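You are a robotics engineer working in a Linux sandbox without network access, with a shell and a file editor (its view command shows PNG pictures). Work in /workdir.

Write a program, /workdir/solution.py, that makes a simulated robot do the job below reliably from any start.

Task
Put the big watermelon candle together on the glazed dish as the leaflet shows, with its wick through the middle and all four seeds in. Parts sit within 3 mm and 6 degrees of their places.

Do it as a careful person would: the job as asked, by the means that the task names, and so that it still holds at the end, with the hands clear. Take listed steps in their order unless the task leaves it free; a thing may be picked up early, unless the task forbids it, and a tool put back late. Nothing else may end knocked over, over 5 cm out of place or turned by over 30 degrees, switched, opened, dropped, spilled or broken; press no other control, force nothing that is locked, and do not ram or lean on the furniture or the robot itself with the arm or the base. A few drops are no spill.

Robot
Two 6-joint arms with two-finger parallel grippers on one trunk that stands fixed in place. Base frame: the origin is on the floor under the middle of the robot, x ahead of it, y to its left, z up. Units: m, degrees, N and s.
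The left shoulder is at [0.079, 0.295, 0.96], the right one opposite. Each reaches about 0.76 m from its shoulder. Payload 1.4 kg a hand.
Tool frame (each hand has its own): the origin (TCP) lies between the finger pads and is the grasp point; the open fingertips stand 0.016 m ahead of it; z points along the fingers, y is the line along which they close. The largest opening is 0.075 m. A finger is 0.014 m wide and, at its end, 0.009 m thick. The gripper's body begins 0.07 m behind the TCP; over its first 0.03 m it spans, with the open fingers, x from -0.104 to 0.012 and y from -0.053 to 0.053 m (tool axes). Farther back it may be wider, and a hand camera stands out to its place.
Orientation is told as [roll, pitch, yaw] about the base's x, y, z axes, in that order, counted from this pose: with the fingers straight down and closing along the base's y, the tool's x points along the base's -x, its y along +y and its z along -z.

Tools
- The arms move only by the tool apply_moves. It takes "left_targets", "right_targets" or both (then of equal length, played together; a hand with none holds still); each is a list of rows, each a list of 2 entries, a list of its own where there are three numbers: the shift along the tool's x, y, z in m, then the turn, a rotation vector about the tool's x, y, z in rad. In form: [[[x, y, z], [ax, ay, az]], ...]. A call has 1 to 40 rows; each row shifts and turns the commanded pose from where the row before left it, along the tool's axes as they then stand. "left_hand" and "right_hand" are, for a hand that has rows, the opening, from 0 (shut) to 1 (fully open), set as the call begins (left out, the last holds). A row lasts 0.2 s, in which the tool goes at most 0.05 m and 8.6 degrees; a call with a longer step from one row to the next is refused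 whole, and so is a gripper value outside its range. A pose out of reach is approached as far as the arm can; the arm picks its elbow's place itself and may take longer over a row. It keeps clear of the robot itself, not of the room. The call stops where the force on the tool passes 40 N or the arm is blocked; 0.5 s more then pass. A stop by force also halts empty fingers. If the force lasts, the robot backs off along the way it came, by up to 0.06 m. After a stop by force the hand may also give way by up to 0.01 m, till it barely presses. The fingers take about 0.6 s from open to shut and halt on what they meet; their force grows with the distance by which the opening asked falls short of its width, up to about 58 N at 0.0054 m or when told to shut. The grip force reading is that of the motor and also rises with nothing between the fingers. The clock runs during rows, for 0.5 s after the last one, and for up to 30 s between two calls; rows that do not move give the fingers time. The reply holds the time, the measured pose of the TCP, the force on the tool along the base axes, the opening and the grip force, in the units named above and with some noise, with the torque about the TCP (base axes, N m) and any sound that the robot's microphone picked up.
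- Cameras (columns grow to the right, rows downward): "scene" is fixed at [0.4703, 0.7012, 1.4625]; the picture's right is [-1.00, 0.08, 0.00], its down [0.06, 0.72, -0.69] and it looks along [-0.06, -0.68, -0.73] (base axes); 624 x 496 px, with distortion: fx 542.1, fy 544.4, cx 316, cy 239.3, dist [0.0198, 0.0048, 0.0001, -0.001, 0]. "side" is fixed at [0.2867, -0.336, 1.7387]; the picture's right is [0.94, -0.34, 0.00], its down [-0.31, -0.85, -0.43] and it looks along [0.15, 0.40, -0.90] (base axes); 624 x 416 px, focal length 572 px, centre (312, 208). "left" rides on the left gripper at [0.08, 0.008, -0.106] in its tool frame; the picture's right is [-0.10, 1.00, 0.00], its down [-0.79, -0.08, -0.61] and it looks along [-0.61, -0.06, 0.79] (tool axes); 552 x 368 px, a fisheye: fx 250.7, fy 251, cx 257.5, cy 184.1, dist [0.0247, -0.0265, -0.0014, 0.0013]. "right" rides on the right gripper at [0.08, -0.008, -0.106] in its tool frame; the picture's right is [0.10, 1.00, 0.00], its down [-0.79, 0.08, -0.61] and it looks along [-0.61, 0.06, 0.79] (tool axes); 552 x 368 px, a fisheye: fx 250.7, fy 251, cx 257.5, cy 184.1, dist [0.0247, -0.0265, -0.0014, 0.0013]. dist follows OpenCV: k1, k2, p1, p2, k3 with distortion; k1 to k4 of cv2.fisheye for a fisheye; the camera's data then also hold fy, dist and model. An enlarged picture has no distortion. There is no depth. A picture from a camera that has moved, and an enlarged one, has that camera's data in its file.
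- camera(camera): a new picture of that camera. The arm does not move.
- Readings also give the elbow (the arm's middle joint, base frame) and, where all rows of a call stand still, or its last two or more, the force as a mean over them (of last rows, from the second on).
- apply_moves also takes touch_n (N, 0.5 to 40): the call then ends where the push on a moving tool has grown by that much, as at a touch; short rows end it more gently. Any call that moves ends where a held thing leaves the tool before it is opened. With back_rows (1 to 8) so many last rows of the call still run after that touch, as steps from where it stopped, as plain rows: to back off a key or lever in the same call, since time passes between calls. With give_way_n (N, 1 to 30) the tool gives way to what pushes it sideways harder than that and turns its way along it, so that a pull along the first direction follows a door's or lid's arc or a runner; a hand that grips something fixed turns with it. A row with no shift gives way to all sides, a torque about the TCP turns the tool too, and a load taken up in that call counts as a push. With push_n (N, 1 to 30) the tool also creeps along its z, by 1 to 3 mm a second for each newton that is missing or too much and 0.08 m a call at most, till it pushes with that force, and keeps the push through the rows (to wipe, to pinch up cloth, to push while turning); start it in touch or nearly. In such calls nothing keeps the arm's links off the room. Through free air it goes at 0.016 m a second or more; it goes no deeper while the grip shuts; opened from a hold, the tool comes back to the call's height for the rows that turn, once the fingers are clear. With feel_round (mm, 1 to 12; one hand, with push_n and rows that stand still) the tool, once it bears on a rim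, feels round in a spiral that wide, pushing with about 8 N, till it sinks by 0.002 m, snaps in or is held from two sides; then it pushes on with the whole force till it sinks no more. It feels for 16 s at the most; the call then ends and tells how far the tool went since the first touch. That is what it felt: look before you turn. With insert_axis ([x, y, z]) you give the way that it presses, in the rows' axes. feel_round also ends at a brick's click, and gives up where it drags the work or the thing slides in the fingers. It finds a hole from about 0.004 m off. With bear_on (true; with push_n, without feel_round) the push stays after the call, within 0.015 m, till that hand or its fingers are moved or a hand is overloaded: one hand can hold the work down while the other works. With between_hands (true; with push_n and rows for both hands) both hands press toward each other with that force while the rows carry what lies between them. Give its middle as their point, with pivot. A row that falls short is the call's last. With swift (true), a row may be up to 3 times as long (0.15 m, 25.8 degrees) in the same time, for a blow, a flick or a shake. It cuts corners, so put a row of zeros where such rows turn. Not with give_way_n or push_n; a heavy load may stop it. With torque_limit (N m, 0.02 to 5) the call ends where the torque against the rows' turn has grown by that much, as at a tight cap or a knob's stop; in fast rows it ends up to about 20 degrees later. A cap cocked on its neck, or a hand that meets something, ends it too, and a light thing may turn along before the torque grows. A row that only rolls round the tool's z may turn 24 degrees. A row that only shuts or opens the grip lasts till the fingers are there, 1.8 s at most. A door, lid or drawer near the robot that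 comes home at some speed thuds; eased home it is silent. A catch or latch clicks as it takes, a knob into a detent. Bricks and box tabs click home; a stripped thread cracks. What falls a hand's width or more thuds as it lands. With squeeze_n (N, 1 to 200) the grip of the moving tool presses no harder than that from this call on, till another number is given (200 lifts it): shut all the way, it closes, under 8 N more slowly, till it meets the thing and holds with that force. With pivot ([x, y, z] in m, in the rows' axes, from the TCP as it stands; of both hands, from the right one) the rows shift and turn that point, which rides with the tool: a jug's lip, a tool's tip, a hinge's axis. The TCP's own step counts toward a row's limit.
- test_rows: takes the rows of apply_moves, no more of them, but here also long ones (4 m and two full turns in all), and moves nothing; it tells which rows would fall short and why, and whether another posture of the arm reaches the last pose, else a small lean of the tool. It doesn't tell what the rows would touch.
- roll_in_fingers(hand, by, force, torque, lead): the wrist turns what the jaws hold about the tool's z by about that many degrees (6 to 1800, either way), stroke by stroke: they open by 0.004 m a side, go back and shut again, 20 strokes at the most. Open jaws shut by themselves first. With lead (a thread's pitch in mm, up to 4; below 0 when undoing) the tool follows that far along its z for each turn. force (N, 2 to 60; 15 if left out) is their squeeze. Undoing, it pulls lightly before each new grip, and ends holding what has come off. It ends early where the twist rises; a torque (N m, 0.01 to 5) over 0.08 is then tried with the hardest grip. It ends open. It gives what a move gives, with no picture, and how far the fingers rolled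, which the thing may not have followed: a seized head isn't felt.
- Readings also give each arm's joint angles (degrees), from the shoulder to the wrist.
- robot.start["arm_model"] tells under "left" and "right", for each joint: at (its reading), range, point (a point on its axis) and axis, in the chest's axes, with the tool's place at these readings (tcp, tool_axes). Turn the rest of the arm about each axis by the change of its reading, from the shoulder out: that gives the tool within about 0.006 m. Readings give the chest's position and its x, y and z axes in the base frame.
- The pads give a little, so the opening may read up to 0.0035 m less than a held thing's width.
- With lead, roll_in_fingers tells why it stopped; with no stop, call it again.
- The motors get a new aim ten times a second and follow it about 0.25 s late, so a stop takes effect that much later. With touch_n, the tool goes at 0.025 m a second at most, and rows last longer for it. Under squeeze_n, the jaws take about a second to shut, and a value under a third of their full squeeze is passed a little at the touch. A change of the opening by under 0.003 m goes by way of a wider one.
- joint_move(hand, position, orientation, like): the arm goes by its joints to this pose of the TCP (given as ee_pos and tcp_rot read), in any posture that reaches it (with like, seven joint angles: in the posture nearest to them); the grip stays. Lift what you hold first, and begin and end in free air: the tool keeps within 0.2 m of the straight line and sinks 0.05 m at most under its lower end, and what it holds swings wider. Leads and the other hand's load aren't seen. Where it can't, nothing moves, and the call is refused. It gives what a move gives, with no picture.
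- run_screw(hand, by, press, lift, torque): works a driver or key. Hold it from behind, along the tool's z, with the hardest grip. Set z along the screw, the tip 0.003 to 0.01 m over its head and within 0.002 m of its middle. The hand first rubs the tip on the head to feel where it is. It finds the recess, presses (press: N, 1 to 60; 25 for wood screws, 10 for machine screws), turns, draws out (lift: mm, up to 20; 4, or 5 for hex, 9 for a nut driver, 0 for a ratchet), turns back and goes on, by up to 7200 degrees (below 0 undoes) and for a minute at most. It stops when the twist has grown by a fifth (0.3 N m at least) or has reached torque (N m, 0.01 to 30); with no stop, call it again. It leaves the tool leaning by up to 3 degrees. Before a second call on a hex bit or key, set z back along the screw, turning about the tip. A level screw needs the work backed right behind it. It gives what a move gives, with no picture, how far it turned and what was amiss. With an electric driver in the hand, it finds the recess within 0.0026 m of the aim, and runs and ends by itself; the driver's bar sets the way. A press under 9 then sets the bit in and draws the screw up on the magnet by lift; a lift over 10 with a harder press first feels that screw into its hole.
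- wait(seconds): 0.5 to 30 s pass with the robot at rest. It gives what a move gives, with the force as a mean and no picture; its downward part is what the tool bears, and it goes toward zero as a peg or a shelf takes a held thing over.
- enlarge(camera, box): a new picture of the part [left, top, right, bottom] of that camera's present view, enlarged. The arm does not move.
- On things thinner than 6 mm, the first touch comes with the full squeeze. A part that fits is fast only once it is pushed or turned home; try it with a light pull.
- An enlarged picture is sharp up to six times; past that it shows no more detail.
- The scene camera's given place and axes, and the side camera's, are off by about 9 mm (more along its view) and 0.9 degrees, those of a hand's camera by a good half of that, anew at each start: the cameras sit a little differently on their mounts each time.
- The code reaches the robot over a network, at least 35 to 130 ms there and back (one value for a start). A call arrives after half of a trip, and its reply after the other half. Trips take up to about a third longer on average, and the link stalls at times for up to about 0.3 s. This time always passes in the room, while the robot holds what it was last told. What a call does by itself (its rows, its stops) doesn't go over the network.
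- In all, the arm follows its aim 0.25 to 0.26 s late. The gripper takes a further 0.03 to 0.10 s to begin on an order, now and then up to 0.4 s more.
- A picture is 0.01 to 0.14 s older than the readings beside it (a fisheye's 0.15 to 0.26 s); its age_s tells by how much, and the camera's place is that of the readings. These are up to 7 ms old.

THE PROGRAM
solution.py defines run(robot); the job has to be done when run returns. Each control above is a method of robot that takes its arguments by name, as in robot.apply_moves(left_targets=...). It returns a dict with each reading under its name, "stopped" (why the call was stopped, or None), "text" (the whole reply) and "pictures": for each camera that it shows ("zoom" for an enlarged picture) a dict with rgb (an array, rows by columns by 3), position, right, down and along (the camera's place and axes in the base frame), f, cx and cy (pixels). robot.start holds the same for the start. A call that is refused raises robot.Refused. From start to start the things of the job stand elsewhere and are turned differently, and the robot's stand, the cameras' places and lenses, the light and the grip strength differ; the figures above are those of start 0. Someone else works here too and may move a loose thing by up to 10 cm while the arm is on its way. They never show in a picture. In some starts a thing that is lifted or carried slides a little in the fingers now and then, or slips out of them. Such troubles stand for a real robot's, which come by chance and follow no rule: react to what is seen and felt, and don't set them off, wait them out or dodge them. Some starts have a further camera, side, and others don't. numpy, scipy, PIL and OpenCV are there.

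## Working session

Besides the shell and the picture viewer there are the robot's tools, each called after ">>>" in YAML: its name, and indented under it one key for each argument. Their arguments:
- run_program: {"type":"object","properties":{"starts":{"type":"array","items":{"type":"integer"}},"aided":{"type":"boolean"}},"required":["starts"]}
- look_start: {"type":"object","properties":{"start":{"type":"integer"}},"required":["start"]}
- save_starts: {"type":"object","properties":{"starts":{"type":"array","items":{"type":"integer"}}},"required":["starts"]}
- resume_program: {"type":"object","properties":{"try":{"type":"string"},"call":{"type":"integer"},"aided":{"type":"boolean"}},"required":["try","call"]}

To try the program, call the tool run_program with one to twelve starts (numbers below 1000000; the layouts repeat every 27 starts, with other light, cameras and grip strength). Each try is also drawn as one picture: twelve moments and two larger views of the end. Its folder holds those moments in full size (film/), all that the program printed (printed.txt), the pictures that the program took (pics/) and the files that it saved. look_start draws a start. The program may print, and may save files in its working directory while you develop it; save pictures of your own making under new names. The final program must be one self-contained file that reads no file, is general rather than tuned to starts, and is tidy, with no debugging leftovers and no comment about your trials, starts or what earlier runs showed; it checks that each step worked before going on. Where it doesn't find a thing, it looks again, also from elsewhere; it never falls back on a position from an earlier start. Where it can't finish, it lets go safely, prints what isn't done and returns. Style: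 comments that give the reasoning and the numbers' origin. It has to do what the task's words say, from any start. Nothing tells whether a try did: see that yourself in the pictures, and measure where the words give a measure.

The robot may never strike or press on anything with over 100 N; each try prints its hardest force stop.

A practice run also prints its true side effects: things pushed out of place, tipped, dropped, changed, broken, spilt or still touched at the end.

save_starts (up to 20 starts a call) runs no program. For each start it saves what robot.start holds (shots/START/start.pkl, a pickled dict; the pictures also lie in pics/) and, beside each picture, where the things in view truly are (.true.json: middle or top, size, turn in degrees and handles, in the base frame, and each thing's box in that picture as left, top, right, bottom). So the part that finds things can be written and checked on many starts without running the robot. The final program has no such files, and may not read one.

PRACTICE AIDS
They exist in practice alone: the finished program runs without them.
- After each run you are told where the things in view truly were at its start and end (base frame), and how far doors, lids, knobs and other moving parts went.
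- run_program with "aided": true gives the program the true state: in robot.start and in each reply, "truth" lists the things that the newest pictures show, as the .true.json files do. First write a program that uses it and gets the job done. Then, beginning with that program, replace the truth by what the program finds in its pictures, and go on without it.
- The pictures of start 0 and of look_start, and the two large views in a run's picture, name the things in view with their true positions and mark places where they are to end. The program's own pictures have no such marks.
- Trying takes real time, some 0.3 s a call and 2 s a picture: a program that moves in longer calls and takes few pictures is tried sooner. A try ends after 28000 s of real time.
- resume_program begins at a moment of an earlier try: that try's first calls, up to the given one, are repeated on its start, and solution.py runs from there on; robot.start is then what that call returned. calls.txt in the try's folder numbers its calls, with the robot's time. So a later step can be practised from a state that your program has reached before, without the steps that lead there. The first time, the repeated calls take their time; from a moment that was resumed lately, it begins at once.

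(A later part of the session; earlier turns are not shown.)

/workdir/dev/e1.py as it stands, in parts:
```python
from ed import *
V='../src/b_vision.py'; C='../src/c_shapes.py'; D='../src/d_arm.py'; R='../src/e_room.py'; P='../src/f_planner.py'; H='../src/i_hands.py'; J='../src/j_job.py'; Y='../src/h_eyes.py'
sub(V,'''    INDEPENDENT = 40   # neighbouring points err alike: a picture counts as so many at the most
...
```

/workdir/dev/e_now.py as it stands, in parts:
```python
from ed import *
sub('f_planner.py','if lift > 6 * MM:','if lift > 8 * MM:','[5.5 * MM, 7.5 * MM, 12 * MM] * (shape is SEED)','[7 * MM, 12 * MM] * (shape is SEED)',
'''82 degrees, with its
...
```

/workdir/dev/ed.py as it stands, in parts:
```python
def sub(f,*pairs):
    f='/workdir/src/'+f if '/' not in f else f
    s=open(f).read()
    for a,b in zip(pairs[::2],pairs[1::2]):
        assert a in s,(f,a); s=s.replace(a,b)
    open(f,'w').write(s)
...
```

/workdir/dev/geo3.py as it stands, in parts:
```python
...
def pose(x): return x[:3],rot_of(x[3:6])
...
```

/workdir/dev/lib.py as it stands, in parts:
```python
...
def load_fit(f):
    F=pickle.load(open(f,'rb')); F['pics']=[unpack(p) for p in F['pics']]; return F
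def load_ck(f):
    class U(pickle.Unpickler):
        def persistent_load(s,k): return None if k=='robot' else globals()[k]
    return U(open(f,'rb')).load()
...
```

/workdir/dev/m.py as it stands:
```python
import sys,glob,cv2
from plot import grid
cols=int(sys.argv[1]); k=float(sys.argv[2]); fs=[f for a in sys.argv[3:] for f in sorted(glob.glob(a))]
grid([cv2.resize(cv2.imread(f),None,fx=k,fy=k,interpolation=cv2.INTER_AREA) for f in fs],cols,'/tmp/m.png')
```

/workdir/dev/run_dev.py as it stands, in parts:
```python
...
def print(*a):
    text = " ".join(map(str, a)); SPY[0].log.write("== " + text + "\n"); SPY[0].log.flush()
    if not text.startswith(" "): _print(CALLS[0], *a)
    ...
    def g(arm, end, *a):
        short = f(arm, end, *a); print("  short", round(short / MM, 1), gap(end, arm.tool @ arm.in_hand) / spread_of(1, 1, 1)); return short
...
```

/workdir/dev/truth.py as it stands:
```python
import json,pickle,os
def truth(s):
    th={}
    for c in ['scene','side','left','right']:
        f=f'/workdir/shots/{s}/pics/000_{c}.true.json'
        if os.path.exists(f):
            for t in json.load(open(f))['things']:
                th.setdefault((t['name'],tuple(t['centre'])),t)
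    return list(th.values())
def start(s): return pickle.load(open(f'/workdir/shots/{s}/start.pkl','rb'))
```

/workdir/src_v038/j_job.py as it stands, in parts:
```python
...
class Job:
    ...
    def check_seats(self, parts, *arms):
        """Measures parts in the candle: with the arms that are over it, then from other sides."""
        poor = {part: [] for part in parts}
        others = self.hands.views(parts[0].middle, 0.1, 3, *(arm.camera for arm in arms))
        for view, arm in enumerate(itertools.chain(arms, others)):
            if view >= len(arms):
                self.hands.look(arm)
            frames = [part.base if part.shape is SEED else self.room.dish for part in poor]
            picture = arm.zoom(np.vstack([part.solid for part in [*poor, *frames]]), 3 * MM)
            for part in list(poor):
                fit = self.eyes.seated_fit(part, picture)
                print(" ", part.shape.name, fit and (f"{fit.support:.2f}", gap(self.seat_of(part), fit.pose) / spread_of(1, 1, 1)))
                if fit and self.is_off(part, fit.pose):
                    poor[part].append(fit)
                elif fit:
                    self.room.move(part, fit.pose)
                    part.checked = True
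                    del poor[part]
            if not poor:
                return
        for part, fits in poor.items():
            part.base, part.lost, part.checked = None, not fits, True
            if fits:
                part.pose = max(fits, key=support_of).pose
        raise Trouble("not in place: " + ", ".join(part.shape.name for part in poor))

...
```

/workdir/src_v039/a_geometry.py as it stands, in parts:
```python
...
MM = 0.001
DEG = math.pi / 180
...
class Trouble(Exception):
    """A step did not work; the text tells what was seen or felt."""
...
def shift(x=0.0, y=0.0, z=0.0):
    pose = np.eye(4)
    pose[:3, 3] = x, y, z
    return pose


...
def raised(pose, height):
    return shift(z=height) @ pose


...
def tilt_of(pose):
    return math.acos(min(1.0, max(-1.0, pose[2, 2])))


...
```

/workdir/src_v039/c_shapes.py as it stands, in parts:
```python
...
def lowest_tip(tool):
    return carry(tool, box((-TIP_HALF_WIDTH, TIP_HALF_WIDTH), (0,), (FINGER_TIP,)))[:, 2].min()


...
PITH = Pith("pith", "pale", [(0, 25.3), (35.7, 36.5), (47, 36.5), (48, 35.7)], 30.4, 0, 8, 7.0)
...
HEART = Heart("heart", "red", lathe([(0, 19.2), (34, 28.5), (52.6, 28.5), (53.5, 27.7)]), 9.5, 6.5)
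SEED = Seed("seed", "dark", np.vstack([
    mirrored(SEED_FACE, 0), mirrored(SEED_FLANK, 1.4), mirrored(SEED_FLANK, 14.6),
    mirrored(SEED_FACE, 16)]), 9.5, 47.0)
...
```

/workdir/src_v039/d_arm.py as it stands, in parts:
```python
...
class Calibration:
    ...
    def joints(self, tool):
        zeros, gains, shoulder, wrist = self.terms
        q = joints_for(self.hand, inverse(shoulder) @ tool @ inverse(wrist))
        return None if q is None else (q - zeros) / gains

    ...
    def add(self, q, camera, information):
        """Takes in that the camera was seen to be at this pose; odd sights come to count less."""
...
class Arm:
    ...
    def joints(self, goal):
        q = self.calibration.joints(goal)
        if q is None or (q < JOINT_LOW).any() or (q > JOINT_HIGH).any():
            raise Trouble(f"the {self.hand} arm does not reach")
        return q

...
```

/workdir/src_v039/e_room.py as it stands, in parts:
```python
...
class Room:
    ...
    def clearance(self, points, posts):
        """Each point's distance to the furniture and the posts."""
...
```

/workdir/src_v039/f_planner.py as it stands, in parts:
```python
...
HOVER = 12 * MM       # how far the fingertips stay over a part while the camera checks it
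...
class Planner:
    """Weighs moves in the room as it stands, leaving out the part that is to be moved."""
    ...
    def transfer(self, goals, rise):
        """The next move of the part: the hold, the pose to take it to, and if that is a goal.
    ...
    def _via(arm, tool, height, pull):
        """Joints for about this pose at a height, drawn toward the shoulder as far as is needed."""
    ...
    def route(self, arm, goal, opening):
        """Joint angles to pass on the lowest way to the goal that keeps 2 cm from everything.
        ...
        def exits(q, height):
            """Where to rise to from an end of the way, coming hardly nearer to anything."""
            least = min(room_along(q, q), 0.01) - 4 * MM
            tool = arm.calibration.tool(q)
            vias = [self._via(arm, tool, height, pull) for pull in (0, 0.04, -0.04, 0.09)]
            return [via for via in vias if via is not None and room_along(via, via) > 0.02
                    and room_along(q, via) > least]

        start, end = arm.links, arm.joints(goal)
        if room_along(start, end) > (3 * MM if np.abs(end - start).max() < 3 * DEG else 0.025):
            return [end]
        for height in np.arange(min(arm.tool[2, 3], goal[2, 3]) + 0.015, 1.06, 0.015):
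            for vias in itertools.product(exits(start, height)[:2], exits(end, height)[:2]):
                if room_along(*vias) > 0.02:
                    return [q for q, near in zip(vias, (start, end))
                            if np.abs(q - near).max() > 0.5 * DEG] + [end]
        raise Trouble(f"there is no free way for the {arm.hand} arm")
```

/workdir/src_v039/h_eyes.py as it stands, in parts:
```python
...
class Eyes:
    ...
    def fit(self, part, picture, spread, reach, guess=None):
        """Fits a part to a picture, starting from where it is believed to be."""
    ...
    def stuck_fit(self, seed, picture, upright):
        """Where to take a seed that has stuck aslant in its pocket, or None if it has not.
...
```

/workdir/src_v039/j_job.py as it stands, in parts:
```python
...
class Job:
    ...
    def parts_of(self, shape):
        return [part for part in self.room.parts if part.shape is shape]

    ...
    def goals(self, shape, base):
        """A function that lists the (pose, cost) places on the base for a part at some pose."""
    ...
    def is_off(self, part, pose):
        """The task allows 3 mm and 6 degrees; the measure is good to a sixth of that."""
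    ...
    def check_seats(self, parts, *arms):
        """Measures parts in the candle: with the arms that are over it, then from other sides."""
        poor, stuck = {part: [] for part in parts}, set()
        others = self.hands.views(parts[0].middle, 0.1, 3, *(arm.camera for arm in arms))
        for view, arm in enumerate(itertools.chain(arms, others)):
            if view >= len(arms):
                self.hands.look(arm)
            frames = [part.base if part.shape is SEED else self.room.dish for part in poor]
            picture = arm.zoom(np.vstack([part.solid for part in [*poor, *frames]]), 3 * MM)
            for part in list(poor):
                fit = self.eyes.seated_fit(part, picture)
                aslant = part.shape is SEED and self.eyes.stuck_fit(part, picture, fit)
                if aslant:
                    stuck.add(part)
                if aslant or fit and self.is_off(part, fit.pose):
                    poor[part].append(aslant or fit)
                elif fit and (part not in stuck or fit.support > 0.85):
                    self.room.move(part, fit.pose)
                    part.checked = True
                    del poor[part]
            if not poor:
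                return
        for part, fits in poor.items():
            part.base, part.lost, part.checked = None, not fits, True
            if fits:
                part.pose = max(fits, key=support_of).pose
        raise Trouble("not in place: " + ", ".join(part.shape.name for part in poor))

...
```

```bash
cd /workdir/runs/039_start392; cat ../../dev/cl.sh; sh ../../dev/cl.sh 128 160 200; ls ck_* | tr '\n' ' '
```

```text
# cl.sh from to : short call log
awk -v a=$1 -v b=$2 '/^[0-9]/{n=$1} n>=a && n<=b' calls.log | sed -E 's/apply_moves _call<(_command<_land<_spy_land<)?//; s/<(mount|run|<module>)[^ ]*//; s/ t=[0-9.]+//; s/, /,/g; s/ +/ /g' | cut -c1-${3:-130}
128 glide<_travel left n=2 p=[0.3135,0.1394,0.8857] F=[0.6,-0.4,-0.4] w=0.0012 g=38.2 
 turn -46.7 -37.3 48.5 -9.3 0.1 -193.4 miss -0.10 -0.09 0.12 -0.02 0.12 0.05 mm [-0.5 0.2 0.1]
129 glide<_travel left n=11 p=[0.3901,0.0894,0.8843] F=[-0.3,-0.1,-0.3] w=0.0012 g=38.1 
 turn 2.0 18.6 -26.2 7.4 -0.1 -1.9 miss 0.14 -0.21 0.59 -0.78 -0.10 -0.15 mm [ 0.7 0.2 -1.3]
130 enlarge zoom<_line_up<put<move_one<_spy_move<advance 
131 step<settle left n=12 p=[0.3893,0.0892,0.8842] F=[0.4,-0.8,0.6] w=0.0012 g=38.1 
 turn 0.0 0.0 0.0 0.0 -0.7 0.8 miss 0.06 -0.02 -0.02 -0.01 -0.08 -0.04 mm [0.2 0. 0.1]
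132 step<reaches left n=12 p=[0.3906,0.0872,0.8729] F=[-0.9,-0.1,-1.3] w=0.0012 g=37.8 
 turn 0.0 1.7 0.0 -0.7 0.0 -1.1 miss -0.11 0.07 -0.04 -0.22 0.03 0.20 mm [ 0.3 -1.1 -0.3]
133 step<reaches left n=15 p=[0.3928,0.0845,0.8467] F=[1.1,-0.1,-0.5] w=0.0012 g=38.2 
 turn 0.0 4.1 0.0 -2.0 0.0 0.0 miss -0.12 -0.05 -0.17 -0.29 0.05 0.12 mm [ 1.3 -2. 0.9]
134 step<reaches left n=16 p=[0.3891,0.0884,0.8354] F=[-0.4,-0.8,0.4] w=0.0012 g=38.0 
 turn 0.0 -2.0 6.1 -6.5 0.2 0.0 miss -0.04 -0.01 -0.11 0.37 0.14 -0.03 mm [-0.5 0.6 0.6]
135 sink<sink_till_borne left n=10 p=[0.3883,0.0892,0.8327] F=[-0.5,-0.4,2.2] w=0.0012 g=38.2 
 turn 0.0 1.1 0.0 0.0 0.0 0.0 miss 0.00 -0.65 -0.04 0.09 0.02 0.00 mm [ 1.1 -0.8 4.3]
136 sink<sink_till_borne left n=10 p=[0.3884,0.0893,0.8326] F=[-1.3,0.7,2.2] w=0.0012 g=38.3 
 turn 0.0 1.1 0.0 0.0 0.0 0.0 miss 0.02 -1.05 -0.06 0.05 -0.00 0.04 mm [ 2. -1.5 6.9]
== short -0.4 [-0.6 1. -0.4 0.2 0.3 0. ]
137 open_to<withdraw<let_go<put<move_one left n=3 p=[0.3881,0.0889,0.8326] F=[-0.8,0.5,-0.1] w=0.0101 g=0.1 
138 step<rise left n=14 p=[0.3878,0.0904,0.8578] F=[1.0,0.8,0.3] w=0.0101 g=0.1 
 turn 0.0 -3.7 0.0 2.0 0.1 -0.4 miss 0.02 -0.21 0.13 0.07 0.16 -0.07 mm [-0.1 0.9 1. ]
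139 enlarge zoom<check_seats<move_one<_spy_move<advance<_spy_advance 
== wick ('0.91',array([-1. , 1.5, 0. ,-0.2, 0.3,-0. ]))
== move heart
140 joint_move take_aim<take<move_one<_spy_move<advance<_spy_advance 
141 open_to<take<move_one<_spy_move<advance right n=3 p=[0.2669,-0.3789,1.0011] F=[0.5,-0.2,1.1] w=0.075 g=0.0 
142 glide<_travel left n=7 p=[0.3888,0.0898,0.8746] F=[0.5,0.9,-0.9] w=0.0101 g=0.0 
 turn 0.0 -1.1 -1.9 3.0 -0.1 0.0 miss 0.04 -0.35 0.10 -0.22 -0.06 -0.01 mm [ 0.7 -0.5 1.7]
143 glide<_travel left n=31 p=[0.2633,0.3746,0.9997] F=[-0.2,0.0,-0.5] w=0.0101 g=0.0 
 turn 57.1 -35.1 13.0 17.1 -2.4 78.8 miss 0.04 -0.01 0.16 0.02 -0.07 -0.19 mm [-0.7 -0.1 -0.6]
== there is no free way for the right arm
144 joint_move take_aim<recover<advance<_spy_advance<build 
145 joint_move take_aim<recover<advance<_spy_advance<build 
146 glide<_travel right n=13 p=[0.3736,-0.3273,0.8662] F=[-0.3,-0.1,-1.9] w=0.075 g=0.0 
 turn 14.6 32.5 -5.8 -19.0 -2.3 -14.5 miss 0.06 -0.07 0.10 -0.05 -0.12 -0.05 mm [-0.2 0. 0. ]
147 glide<_travel right n=7 p=[0.3726,-0.3268,0.8508] F=[1.0,0.0,-1.2] w=0.075 g=0.1 
 turn -0.1 1.3 1.7 -3.0 0.1 0.1 miss -0.05 0.02 0.11 0.06 0.27 0.05 mm [-0.9 0.6 -0.4]
148 camera look<look<examine<bring_map_up_to_date<advance<_spy_advance 
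149 enlarge zoom<examine<bring_map_up_to_date<advance<_spy_advance<build 
== move heart
150 joint_move take_aim<take<move_one<_spy_move<advance<_spy_advance 
151 open_to<take<move_one<_spy_move<advance right n=3 p=[0.373,-0.3268,0.851] F=[0.7,-0.2,0.4] w=0.075 g=0.0 
== there is no free way for the right arm
152 joint_move take_aim<recover<advance<_spy_advance<build 
153 joint_move take_aim<recover<advance<_spy_advance<build 
154 open_to<withdraw<recover<advance<_spy_advance right n=3 p=[0.3729,-0.327,0.851] F=[0.5,-0.6,0.0] w=0.075 g=0.1 
155 glide<_travel right n=17 p=[0.3734,-0.3252,0.8512] F=[1.3,-1.3,0.6] w=0.075 g=0.1 
 turn -6.1 -3.5 4.9 -1.6 -0.2 -53.9 miss -0.09 0.05 -0.05 0.08 -0.12 0.19 mm [-0.4 -0.8 -0.1]
156 camera look<look<examine<bring_map_up_to_date<advance<_spy_advance 
157 enlarge zoom<examine<bring_map_up_to_date<advance<_spy_advance<build 
== move heart
158 joint_move take_aim<take<move_one<_spy_move<advance<_spy_advance 
159 open_to<take<move_one<_spy_move<advance right n=3 p=[0.3731,-0.3252,0.8512] F=[-0.5,0.3,0.0] w=0.075 g=0.0 
== there is no free way for the right arm
160 joint_move take_aim<recover<advance<_spy_advance<build 
ck_0008.pkl ck_0082.pkl ck_0108.pkl ck_0139.pkl ck_0143.pkl ck_0151.pkl ck_0159.pkl ck_0167.pkl ck_0176.pkl ck_0184.pkl ck_0192.pkl ck_0200.pkl ck_0208.pkl ck_0216.pkl ck_0224.pkl ck_0252.pkl ck_0283.pkl ck_0343.pkl ck_0372.pkl ck_0401.pkl ck_0424.pkl ck_0458.pkl 
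```

```bash
cd /workdir/runs/039_start304; sh ../../dev/cl.sh 372 412 170 | grep -v turn | tail -50; ls fit_037[5-9]* fit_038[0-4]* | grep jpg
```

```text
== seed ('0.71',array([-0.2,-0.2, 0.1,-0.2, 0.3, 0.4]))
== seed ('0.86',array([-0.9,-0.1,-0. ,-0.3, 0.3, 1. ]))
== seed None
378 glide<_travel left n=40 p=[0.435,0.0223,0.8989] F=[-3.2,1.6,0.3] w=0.0751 g=0.0 
379 glide<_travel left n=3 p=[0.4346,0.0213,0.8993] F=[-1.3,0.8,-1.3] w=0.0751 g=0.0 
380 camera look<look<check_seats<advance<_spy_advance<build 
381 enlarge zoom<check_seats<advance<_spy_advance<build 
== seed ('0.68',array([-0.2,-0.1, 0.1,-0.3, 0.3, 3. ]))
== seed None
382 glide<_travel left n=39 p=[0.4507,0.0398,0.902] F=[0.9,-0.8,0.6] w=0.0751 g=0.1 
383 camera look<look<check_seats<advance<_spy_advance<build 
384 enlarge zoom<check_seats<advance<_spy_advance<build 
== seed ('0.69',array([-0.3, 0.1, 0.1,-0.2, 0.2,-0.7]))
== seed ('0.88',array([-0.4,-0.8,-0.1,-0.3, 0.3, 2.6]))
== not in place: seed
385 joint_move take_aim<recover<advance<_spy_advance<build 
386 open_to<withdraw<recover<advance<_spy_advance left n=3 p=[0.4508,0.0398,0.902] F=[-1.2,-0.5,-0.7] w=0.0751 g=0.1 
387 joint_move take_aim<recover<advance<_spy_advance<build 
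388 glide<_travel left n=13 p=[0.434,0.0212,0.9026] F=[0.9,-0.6,0.0] w=0.0751 g=0.1 
389 camera look<look<check_seats<advance<_spy_advance<build 
390 enlarge zoom<check_seats<advance<_spy_advance<build 
== wick ('1.00',array([ 0.4, 0.8,-0. ,-0. ,-0.2,-0. ]))
== seed ('0.76',array([-0.2,-0.2, 0.1,-0.2, 0.1,-0. ]))
== seed ('0.86',array([-0.9,-0.1, 0. ,-0.3, 0.3, 0.8]))
== seed None
391 glide<_travel left n=40 p=[0.4344,0.0235,0.8975] F=[-4.5,2.7,-1.4] w=0.0751 g=0.0 
392 glide<_travel left n=3 p=[0.4344,0.0224,0.8985] F=[0.6,-0.5,0.0] w=0.0751 g=0.1 
393 camera look<look<check_seats<advance<_spy_advance<build 
394 enlarge zoom<check_seats<advance<_spy_advance<build 
== seed ('0.70',array([ 0.5,-0.8,-0.1,-0.5, 0.4,11.9]))
395 glide<_travel left n=28 p=[0.4214,0.0438,0.8978] F=[-0.3,1.4,-0.4] w=0.0751 g=0.1 
396 camera look<look<check_seats<advance<_spy_advance<build 
397 enlarge zoom<check_seats<advance<_spy_advance<build 
== seed ('0.92',array([-0.1,-1.1,-0.1,-0.4, 0.4, 0.6]))
== move seed
398 joint_move take_aim<take<move_one<_spy_move<advance<_spy_advance 
399 open_to<take<move_one<_spy_move<advance left n=3 p=[0.4216,0.0439,0.8978] F=[-0.7,0.7,-0.8] w=0.0322 g=0.1 
400 glide<_travel left n=27 p=[0.4218,0.0047,0.8735] F=[-0.4,0.5,0.2] w=0.0322 g=0.1 
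401 glide<_travel left n=7 p=[0.422,0.0044,0.8592] F=[-1.9,1.9,-1.1] w=0.0322 g=0.0 
402 camera look<look<_close_in<take<move_one<_spy_move 
403 enlarge zoom<_close_in<take<move_one<_spy_move<advance 
404 step<settle left n=19 p=[0.4211,0.0023,0.8381] F=[1.3,-1.4,-0.4] w=0.0322 g=0.1 
405 step<settle left n=12 p=[0.4205,0.0029,0.837] F=[0.4,-0.3,-1.1] w=0.0322 g=0.1 
406 enlarge zoom<_close_in<take<move_one<_spy_move<advance 
407 open_to<take<move_one<_spy_move<advance left n=3 p=[0.4206,0.003,0.8371] F=[1.8,-0.9,-1.0] w=0.0069 g=39.9 
408 step<rise left n=13 p=[0.419,0.0045,0.8575] F=[3.7,-3.0,0.3] w=0.0069 g=40.3 
409 enlarge zoom<take<move_one<_spy_move<advance<_spy_advance 
410 glide<_travel left n=9 p=[0.3883,0.0301,0.8671] F=[-1.9,0.7,-0.7] w=0.0069 g=39.4 
411 glide<_travel left n=7 p=[0.3914,0.0295,0.866] F=[-0.1,-0.1,-0.7] w=0.0069 g=39.7 
412 glide<_travel left n=9 p=[0.421,0.0042,0.8518] F=[-0.6,0.5,-1.0] w=0.0069 g=39.5 
fit_0376_0953_dish_follow_dish.jpg
fit_0377_0954_dish_seated_fit.jpg
fit_0377_0955_pith_seated_fit.jpg
fit_0377_0956_wick_seated_fit.jpg
fit_0377_0957_dish_seated_fit.jpg
fit_0377_0958_heart_seated_fit.jpg
fit_0377_0959_seed_seated_fit.jpg
fit_0377_0960_seed_stuck_fit.jpg
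fit_0377_0961_seed_stuck_fit.jpg
fit_0377_0962_dish_seated_fit.jpg
fit_0377_0963_heart_seated_fit.jpg
fit_0377_0964_seed_seated_fit.jpg
fit_0377_0965_seed_stuck_fit.jpg
fit_0377_0966_seed_stuck_fit.jpg
fit_0377_0967_dish_seated_fit.jpg
fit_0377_0968_heart_seated_fit.jpg
fit_0377_0969_seed_seated_fit.jpg
fit_0377_0970_seed_stuck_fit.jpg
fit_0377_0971_seed_stuck_fit.jpg
fit_0377_0972_dish_seated_fit.jpg
fit_0377_0973_heart_seated_fit.jpg
fit_0377_0974_seed_seated_fit.jpg
fit_0377_0975_seed_stuck_fit.jpg
fit_0377_0976_seed_stuck_fit.jpg
fit_0380_0978_dish_follow_dish.jpg
fit_0381_0979_dish_seated_fit.jpg
fit_0381_0980_heart_seated_fit.jpg
fit_0381_0981_seed_seated_fit.jpg
fit_0381_0982_seed_stuck_fit.jpg
fit_0381_0983_seed_stuck_fit.jpg
fit_0381_0984_dish_seated_fit.jpg
fit_0381_0985_heart_seated_fit.jpg
fit_0381_0986_seed_seated_fit.jpg
fit_0381_0987_seed_stuck_fit.jpg
fit_0381_0988_seed_stuck_fit.jpg
fit_0383_0990_dish_follow_dish.jpg
fit_0384_0991_dish_seated_fit.jpg
fit_0384_0992_heart_seated_fit.jpg
fit_0384_0993_seed_seated_fit.jpg
fit_0384_0994_seed_stuck_fit.jpg
fit_0384_0995_seed_stuck_fit.jpg
fit_0384_0996_dish_seated_fit.jpg
fit_0384_0997_heart_seated_fit.jpg
fit_0384_0998_seed_seated_fit.jpg
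fit_0384_0999_seed_stuck_fit.jpg
fit_0384_1000_seed_stuck_fit.jpg
```

```bash
cd /workdir/dev; cat > /tmp/a.py <<'EOF'
import sys; sys.path.insert(0,'/workdir/dev')
from lib import *
for f in ['039_start304/fit_0377_0964_seed_seated_fit.pkl','039_start304/fit_0384_0993_seed_seated_fit.pkl']+[g[14:] for g in glob.glob('/workdir/runs/039_start248/fit_0375*seed_seated_fit.pkl')][:1]:
    F=load_fit('/workdir/runs/'+f); print(f,[(t['centre'],t['tilt'],t['yaw']) for t in F['truth'] if 'seed' in t['name']])
EOF
python3 /tmp/a.py; cd ../runs/039_start304; grep -E "^03(77|81|84).*(stuck|seed_seated)" fits.log | cut -c1-130; python3 ../../dev/m.py 3 1 'fit_0377_096[456]*.jpg' 'fit_0384_099[345]*.jpg'
```

```text
039_start304/fit_0377_0964_seed_seated_fit.pkl [([0.444, 0.043, 0.817], 0, 56.0), ([0.423, 0.014, 0.817], 0, -125.0), ([0.448, 0.018, 0.817], 0, -35.0), ([0.418, 0.039, 0.817], 0, 145.0)]
039_start304/fit_0384_0993_seed_seated_fit.pkl [([0.444, 0.043, 0.817], 0, 56.0), ([0.423, 0.014, 0.817], 0, -125.0), ([0.448, 0.018, 0.817], 0, -35.0), ([0.418, 0.039, 0.817], 0, 145.0)]
039_start248/fit_0375_0812_seed_seated_fit.pkl [([0.448, -0.007, 0.817], 0, 46.0), ([0.448, -0.033, 0.817], 0, -44.0), ([0.422, -0.033, 0.817], 0, -134.0), ([0.422, -0.008, 0.817], 0, 136.0)]
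0377_0959_seed_seated_fit _spy_seated sup 0.79 n 70 moved [-0.   0.   0.   0.   0.   4.5] at [407.9  10.3 808.9]
0377_0960_seed_stuck_fit _spy_stuck sup 0.89 n 72 moved [ 0.1 -1.   0.2  2.3 -0.1  4.5] at [407.3   8.2 811.2]
0377_0961_seed_stuck_fit _spy_stuck sup 0.98 n 55 moved [ 0.2  2.  -0.3  0.8  4.7  1.2] at [408.9  13.4 810.8]
0377_0964_seed_seated_fit _spy_seated sup 0.71 n 70 moved [-0.3 -0.4  0.  -0.  -0.   0.3] at [403.4  35.1 808.9]
0377_0965_seed_stuck_fit _spy_stuck sup 0.69 n 72 moved [ 0.  -0.4  0.2 -7.  -3.   1.2] at [402.6  35.8 811.3]
0377_0966_seed_stuck_fit _spy_stuck sup 0.80 n 79 moved [ 0.9 -1.6 -0.1  0.2  5.1  0.5] at [405.6  33.1 811. ]
0377_0969_seed_seated_fit _spy_seated sup 0.86 n 59 moved [-0.7  0.2 -0.   0.1  0.   2.1] at [432.7  14.2 809. ]
0377_0970_seed_stuck_fit _spy_stuck sup 0.88 n 60 moved [ 1.2 -0.7 -0.1 -0.6  5.1  6.7] at [435.6  12.5 811.1]
0377_0971_seed_stuck_fit _spy_stuck sup 0.89 n 71 moved [-0.4  1.  -0.  -4.1 -6.7  0.7] at [431.9  15.8 811.1]
0377_0974_seed_seated_fit _spy_seated sup 0.37 n 60 moved [ 0.2  0.4  0.  -0.   0.  -2.4] at [429.2  39.6 809. ]
0377_0975_seed_stuck_fit _spy_stuck sup 0.81 n 59 moved [ 1.1  1.4 -0.1 -2.5  3.9 -3.7] at [430.8  41.6 811. ]
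0377_0976_seed_stuck_fit _spy_stuck sup 0.27 n 79 moved [-1.2 -1.2  0.3 -4.8  4.8 -4.2] at [427.   36.8 811.5]
0381_0981_seed_seated_fit _spy_seated sup 0.68 n 71 moved [-0.2 -0.8  0.  -0.  -0.   2.9] at [407.    9.2 808.9]
0381_0982_seed_stuck_fit _spy_stuck sup 0.86 n 83 moved [-1.2 -2.4 -0.2  3.6 -2.5  2.6] at [405.3   6.5 810.9]
0381_0983_seed_stuck_fit _spy_stuck sup 0.48 n 73 moved [ 0.8  0.7  0.2  1.5 -1.1  7. ] at [408.8  11.7 811.3]
0381_0986_seed_seated_fit _spy_seated sup 0.62 n 100 moved [ 0.7 -0.3  0.   0.   0.  10.1] at [428.7  38.3 808.9]
0381_0987_seed_stuck_fit _spy_stuck sup 0.58 n 77 moved [-0.3  1.1  0.2  0.5  3.4 10.8] at [428.5  40.7 811.3]
0381_0988_seed_stuck_fit _spy_stuck sup 0.69 n 116 moved [-1.4 -0.7 -0.3  5.9  0.8  0.8] at [425.8  36.7 810.8]
0384_0993_seed_seated_fit _spy_seated sup 0.69 n 100 moved [-0.1 -0.5  0.   0.  -0.  -0.6] at [407.9  10.2 808.9]
0384_0994_seed_stuck_fit _spy_stuck sup 0.82 n 99 moved [ 0.9  0.3 -0.3  4.5 -4.8 -0.1] at [408.2  10.  810.8]
0384_0995_seed_stuck_fit _spy_stuck sup 0.81 n 59 moved [ 0.5  1.4 -0.5 -2.   6.3 -2.8] at [409.3  13.2 810.6]
0384_0998_seed_seated_fit _spy_seated sup 0.88 n 72 moved [-0.1 -0.1  0.   0.   0.   1.3] at [428.7  39.4 808.9]
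0384_0999_seed_stuck_fit _spy_stuck sup 0.83 n 84 moved [ 0.4  1.1 -0.3 -8.8  7.5  1.2] at [430.   41.7 810.9]
0384_1000_seed_stuck_fit _spy_stuck sup 0.62 n 80 moved [-0.2  0.2  0.1  3.   0.4  0.9] at [427.9  38.6 811.2]
```

View /tmp/m.png

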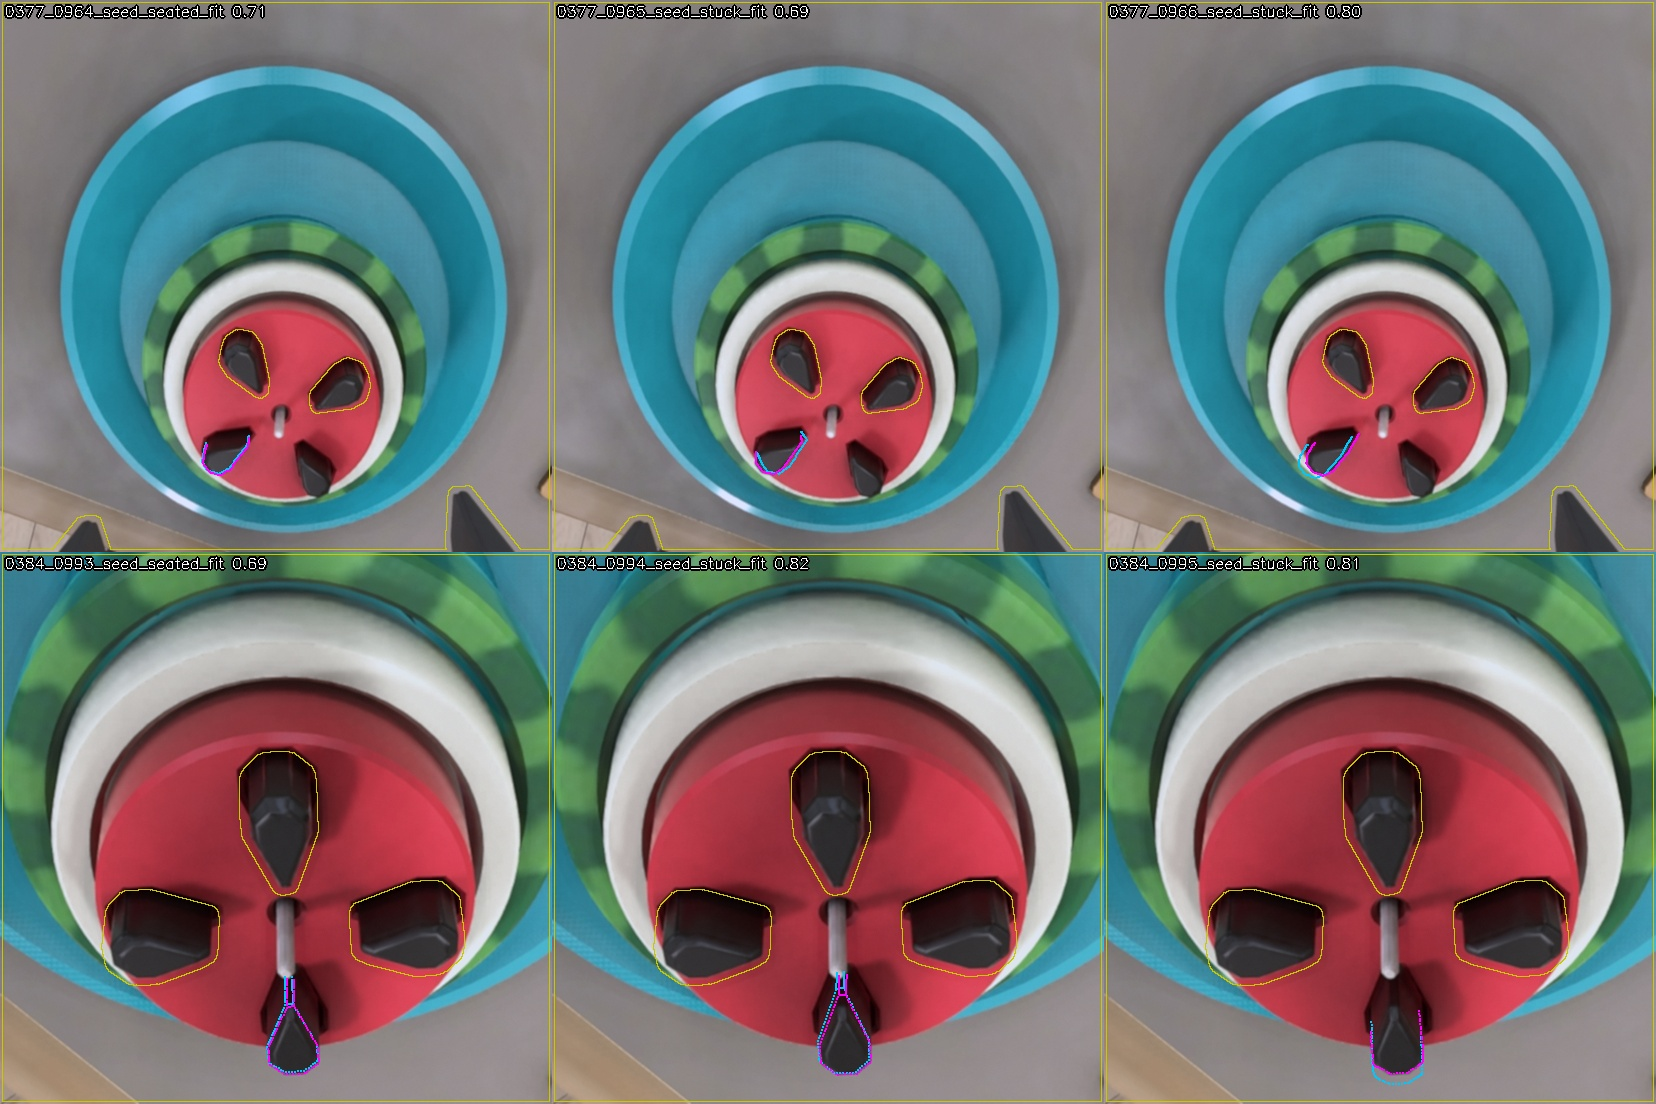

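```bash
cd /workdir; cat > /tmp/e.py <<'EOF'
import sys; sys.path.insert(0,'/workdir/dev')
from ed import *
sub('j_job.py','poor, stuck = {part: [] for part in parts}, set()','poor = {part: [] for part in parts}',
'''                aslant = part.shape is SEED and self.eyes.stuck_fit(part, picture, fit)
                if aslant:
                    stuck.add(part)
                if aslant or fit and self.is_off(part, fit.pose):
                    poor[part].append(aslant or fit)
                elif fit and (part not in stuck or fit.support > 0.85):
''','''                stuck = part.shape is SEED and self.eyes.stuck_fit(part, picture, fit)
                if stuck or fit and self.is_off(part, fit.pose):
                    poor[part].append(stuck or fit)
                elif fit:
''')
EOF
python3 /tmp/e.py; cat > /tmp/a.py <<'EOF'
import sys; sys.path.insert(0,'/workdir/dev')
from lib import *
for ck in (151,216,224):
    job,_,_=load_ck(f'/workdir/runs/039_start392/ck_{ck:04d}.pkl'); room=job.room
    part=job.parts_of(HEART)[0]; base=job.parts_of(PITH)[0]
    P=Planner(room,job.arms,part); hold,end,final=P.transfer(job.goals(HEART,base),0.07); arm=hold.arm
    tool=part.pose@hold.grip; rise=part.top+HOVER-lowest_tip(tool); goal=raised(tool,rise)
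    P0=Planner(room,job.arms,None)
    q=arm.joints(goal); print(ck,hold.style,hold.cost,'goal',goal[:3,3],'lean',(math.pi-tilt_of(goal))/DEG,'q',q/DEG,'clear',P0.clearance(arm,goal,hold.opening)/MM, P.clearance(arm,goal,hold.opening)/MM,P.clearance(arm,tool,hold.opening)/MM)
    for h in np.arange(goal[2,3]+.015,1.06,.03):
        out=[]
        for pull in (0,.04,-.04,.09):
            v=P0._via(arm,goal,h,pull)
            if v is None: out.append(None); continue
            out.append((round(P0.clearance(arm,arm.calibration.tool(v),hold.opening)/MM),round(min(P0.clearance(arm,arm.calibration.tool(q+s*(v-q)),hold.opening) for s in np.linspace(0,1,12))/MM)))
        print(round(h,3),out)
EOF
cd dev; python3 /tmp/a.py
```

```text
151 (6, 0) 2.1515554491597655 goal [ 0.39 -0.34  0.82] lean 30.046954457003704 q [-26.08  37.59 104.77  54.33  26.94 -60.99] clear 6.331388109518881 6.331388109518881 6.331388109518881
0.834 [(6, 6), (11, 6), (2, 2), (16, 6)]
0.864 [(6, 6), (11, 6), (2, 2), (16, 6)]
0.894 [(6, 5), (11, 6), (2, 2), (16, 6)]
0.924 [(6, 5), (11, 6), (2, 1), (16, 6)]
0.954 [(6, 3), (11, 5), (2, 0), (16, 5)]
0.984 [(5, 1), (10, 3), (-1, -4), (16, 3)]
1.014 [(2, -3), (7, 0), (-3, -7), (12, 0)]
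1.044 [(-1, -7), (4, -4), (-6, -12), (9, -3)]
216 (6, 0) 2.2695656640239212 goal [ 0.39 -0.34  0.82] lean 30.0680411290734 q [-25.93  37.67 104.83  54.14  26.88 -60.97] clear 7.890754453868047 7.890754453868047 7.890754453868047
0.834 [(8, 8), (12, 8), (4, 4), (17, 8)]
0.864 [(8, 8), (12, 8), (4, 4), (17, 8)]
0.894 [(8, 7), (12, 8), (4, 3), (17, 7)]
0.924 [(8, 6), (12, 7), (4, 3), (17, 7)]
0.954 [(8, 5), (12, 6), (4, 1), (17, 6)]
0.984 [(7, 3), (11, 5), (1, -2), (17, 5)]
1.014 [(4, -1), (9, 2), (-2, -6), (14, 2)]
1.044 [(1, -5), (6, -2), (-5, -10), (10, -2)]
224 (6, 0) 2.2156325763544116 goal [ 0.39 -0.34  0.82] lean 29.116855999569765 q [-25.93  37.2  104.83  54.17  26.06 -61.11] clear 8.145310841826173 8.145310841826173 8.145310841826173
0.835 [(8, 8), (13, 8), (4, 4), (18, 8)]
0.865 [(8, 8), (13, 8), (4, 4), (18, 8)]
0.895 [(8, 7), (13, 8), (4, 4), (18, 8)]
0.925 [(8, 6), (13, 8), (4, 3), (18, 7)]
0.955 [(8, 5), (13, 7), (3, 1), (18, 7)]
0.985 [(7, 3), (12, 5), (1, -2), (18, 5)]
1.015 [(4, -1), (9, 2), (-2, -6), (14, 2)]
1.045 [(1, -5), (6, -2), (-5, -11), (11, -2)]
```

```bash
cd /workdir; cat > /tmp/e.py <<'EOF'
import sys; sys.path.insert(0,'/workdir/dev')
from ed import *
sub('f_planner.py','''            vias = [self._via(arm, tool, height, pull) for pull in (0, 0.04, -0.04, 0.09)]
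''','''            vias = [self._via(arm, tool, height, pull) for pull in (0, 0.04, -0.04, 0.09)]
            vias.append(self._via(arm, shift(y=0.04) @ tool, height, 0))  # away from the wall
''','''        raise Trouble(f"there is no free way''','''        arm.mishaps.append(goal)
        raise Trouble(f"there is no free way''')
EOF
python3 /tmp/e.py; cat >> /tmp/a.py <<'EOF'
    print(len(P0.route(arm,goal,hold.opening)))
EOF
cd dev; python3 /tmp/a.py | grep -v '\[('; cd ../runs/039_start539; sh ../../dev/cl.sh 340 470 120 | grep -v "^ turn" | grep -v -E "joint_move|glide" | cut -c1-125
```

```text
151 (6, 0) 2.1515554491597655 goal [ 0.39 -0.34  0.82] lean 30.046954457003704 q [-26.08  37.59 104.77  54.33  26.94 -60.99] clear 6.331388109518881 6.331388109518881 6.331388109518881
2
216 (6, 0) 2.2695656640239212 goal [ 0.39 -0.34  0.82] lean 30.0680411290734 q [-25.93  37.67 104.83  54.14  26.88 -60.97] clear 7.890754453868047 7.890754453868047 7.890754453868047
3
224 (6, 0) 2.2156325763544116 goal [ 0.39 -0.34  0.82] lean 29.116855999569765 q [-25.93  37.2  104.83  54.17  26.06 -61.11] clear 8.145310841826173 8.145310841826173 8.145310841826173
2
340 sink<_swing_in left n=8 p=[0.4505,0.1129,0.8331] F=[-0.3,0.1,-0.2] w=0.007 g=40.8 
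== short 2.0 [-2. -0.4 2. 0.7 1.7 -0.5]
341 open_to<withdraw<let_go<put<move_one left n=3 p=[0.4505,0.113,0.8331] F=[-0.6,0.6,-1.6] w=0.016 g=0.0 
342 step<rise left n=13 p=[0.4509,0.1137,0.8557] F=[-0.8,-0.4,-1.0] w=0.016 g=0.2 
343 enlarge zoom<check_seats<move_one<_spy_move<advance<_spy_advance 
== seed None
344 open_to<views<check_seats<move_one<_spy_move left n=3 p=[0.451,0.1136,0.8556] F=[-1.4,0.2,-0.7] w=0.075 g=0.1 
347 camera look<look<check_seats<move_one<_spy_move<advance 
348 enlarge zoom<check_seats<move_one<_spy_move<advance<_spy_advance 
== seed ('0.83',array([-0.4, 0.2,-0. ,-0. ,-0. , 0.3]))
== move seed
350 open_to<take<move_one<_spy_move<advance left n=3 p=[0.4474,0.1196,0.9192] F=[0.6,-0.1,0.5] w=0.0379 g=0.1 
353 camera look<look<_close_in<take<move_one<_spy_move 
354 enlarge zoom<_close_in<take<move_one<_spy_move<advance 
355 step<settle left n=19 p=[0.6343,0.0904,0.7648] F=[-0.4,0.2,0.1] w=0.0379 g=0.1 
356 step<settle left n=12 p=[0.6369,0.0903,0.7681] F=[-1.9,1.3,0.1] w=0.0379 g=0.1 
357 step<settle left n=12 p=[0.6355,0.0918,0.767] F=[-0.7,0.2,-0.3] w=0.0379 g=0.1 
358 enlarge zoom<_close_in<take<move_one<_spy_move<advance 
359 open_to<take<move_one<_spy_move<advance left n=3 p=[0.6358,0.092,0.7673] F=[-0.9,0.2,-0.2] w=0.0001 g=40.9 
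== the fingers shut to 0.1 mm on the seed
361 open_to<withdraw<recover<advance<_spy_advance left n=3 p=[0.6358,0.0917,0.7671] F=[-0.3,0.1,0.6] w=0.0103 g=0.0 
362 step<rise left n=12 p=[0.6322,0.0937,0.7792] F=[-0.5,-0.1,-0.1] w=0.0103 g=0.1 
364 open_to<views<examine<bring_map_up_to_date<advance left n=3 p=[0.6325,0.0938,0.7794] F=[-1.5,0.1,-0.1] w=0.075 g=0.1
368 camera look<look<examine<bring_map_up_to_date<advance<_spy_advance 
369 enlarge zoom<examine<bring_map_up_to_date<advance<_spy_advance<build 
373 camera look<look<examine<bring_map_up_to_date<advance<_spy_advance 
374 enlarge zoom<examine<bring_map_up_to_date<advance<_spy_advance<build 
== move seed
376 open_to<take<move_one<_spy_move<advance left n=3 p=[0.6176,0.1059,0.8069] F=[3.3,-0.5,0.1] w=0.0333 g=0.1 
379 camera look<look<_close_in<take<move_one<_spy_move 
380 enlarge zoom<_close_in<take<move_one<_spy_move<advance 
== the fingers have no room round the seed as it is now seen
382 open_to<withdraw<recover<advance<_spy_advance left n=3 p=[0.6532,0.0775,0.7762] F=[-1.1,0.0,-0.1] w=0.0425 g=0.0 
384 open_to<views<examine<bring_map_up_to_date<advance left n=3 p=[0.6532,0.0774,0.7762] F=[0.5,-0.4,0.4] w=0.0748 g=0.0
388 camera look<look<examine<bring_map_up_to_date<advance<_spy_advance 
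389 enlarge zoom<examine<bring_map_up_to_date<advance<_spy_advance<build 
393 camera look<look<examine<bring_map_up_to_date<advance<_spy_advance 
394 enlarge zoom<examine<bring_map_up_to_date<advance<_spy_advance<build 
== move seed
396 open_to<take<move_one<_spy_move<advance left n=3 p=[0.6212,0.051,0.7858] F=[4.8,-2.5,0.2] w=0.0323 g=0.0 
400 camera look<look<_close_in<take<move_one<_spy_move 
401 enlarge zoom<_close_in<take<move_one<_spy_move<advance 
== the seed is not where it was seen
403 open_to<withdraw<recover<advance<_spy_advance left n=3 p=[0.6459,0.0809,0.7807] F=[-0.4,-0.2,-0.5] w=0.0411 g=0.0 
405 open_to<views<examine<bring_map_up_to_date<advance left n=3 p=[0.6459,0.0809,0.7807] F=[0.6,0.2,-0.1] w=0.075 g=0.1 
409 camera look<look<examine<bring_map_up_to_date<advance<_spy_advance 
410 enlarge zoom<examine<bring_map_up_to_date<advance<_spy_advance<build 
414 camera look<look<examine<bring_map_up_to_date<advance<_spy_advance 
415 enlarge zoom<examine<bring_map_up_to_date<advance<_spy_advance<build 
== move seed
417 open_to<take<move_one<_spy_move<advance left n=3 p=[0.6211,0.1006,0.8034] F=[-0.1,-0.6,0.8] w=0.023 g=0.0 
420 camera look<look<_close_in<take<move_one<_spy_move 
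421 enlarge zoom<_close_in<take<move_one<_spy_move<advance 
== the fingers have no room round the seed as it is now seen
423 open_to<withdraw<recover<advance<_spy_advance left n=3 p=[0.6541,0.0767,0.7781] F=[-3.6,0.5,0.9] w=0.0321 g=0.1 
425 open_to<views<examine<bring_map_up_to_date<advance left n=3 p=[0.654,0.0762,0.7784] F=[-1.4,0.1,0.6] w=0.0747 g=0.1 
429 camera look<look<examine<bring_map_up_to_date<advance<_spy_advance 
430 enlarge zoom<examine<bring_map_up_to_date<advance<_spy_advance<build 
434 camera look<look<examine<bring_map_up_to_date<advance<_spy_advance 
435 enlarge zoom<examine<bring_map_up_to_date<advance<_spy_advance<build 
438 camera look<look<_leads<search<bring_map_up_to_date<advance 
440 camera look<look<_leads<search<bring_map_up_to_date<advance 
442 camera look<look<_leads<search<bring_map_up_to_date<advance 
446 camera look<look<_leads<search<bring_map_up_to_date<advance 
451 camera look<look<examine<search<bring_map_up_to_date<advance 
452 enlarge zoom<examine<search<bring_map_up_to_date<advance<_spy_advance 
== move seed
454 open_to<take<move_one<_spy_move<advance left n=3 p=[0.6221,0.0729,0.8083] F=[-5.3,3.6,-0.8] w=0.0326 g=0.1 
457 camera look<look<_close_in<take<move_one<_spy_move 
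458 enlarge zoom<_close_in<take<move_one<_spy_move<advance 
459 step<settle left n=20 p=[0.6532,0.0751,0.7568] F=[8.1,-2.6,0.3] w=0.0325 g=0.0 
460 enlarge zoom<_close_in<take<move_one<_spy_move<advance 
461 sink<sink_till_borne left n=9 p=[0.6527,0.0755,0.7557] F=[-2.2,0.5,2.6] w=0.0325 g=0.1 
462 open_to<take<move_one<_spy_move<advance left n=3 p=[0.6534,0.075,0.7575] F=[-1.7,0.2,3.1] w=0.0129 g=8.2 
463 open_to<take<move_one<_spy_move<advance left n=3 p=[0.6536,0.0748,0.759] F=[-4.0,2.2,-0.1] w=0.0071 g=37.4 
464 step<rise left n=13 p=[0.6558,0.0735,0.7837] F=[-3.3,1.5,0.3] w=0.0071 g=37.4 
468 step<reaches left n=12 p=[0.3541,-0.0221,0.7734] F=[-0.6,1.6,-0.9] w=0.0071 g=37.7 
469 sink<sink_till_borne left n=10 p=[0.3519,-0.0198,0.7667] F=[-0.1,-1.0,-0.3] w=0.0071 g=37.3 
470 sink<sink_till_borne left n=10 p=[0.3521,-0.0192,0.7654] F=[-0.7,1.5,2.3] w=0.0071 g=37.4 
== short -3.8 [ 0.6 0.3 -3.8 0.1 0.6 -0.2]
```

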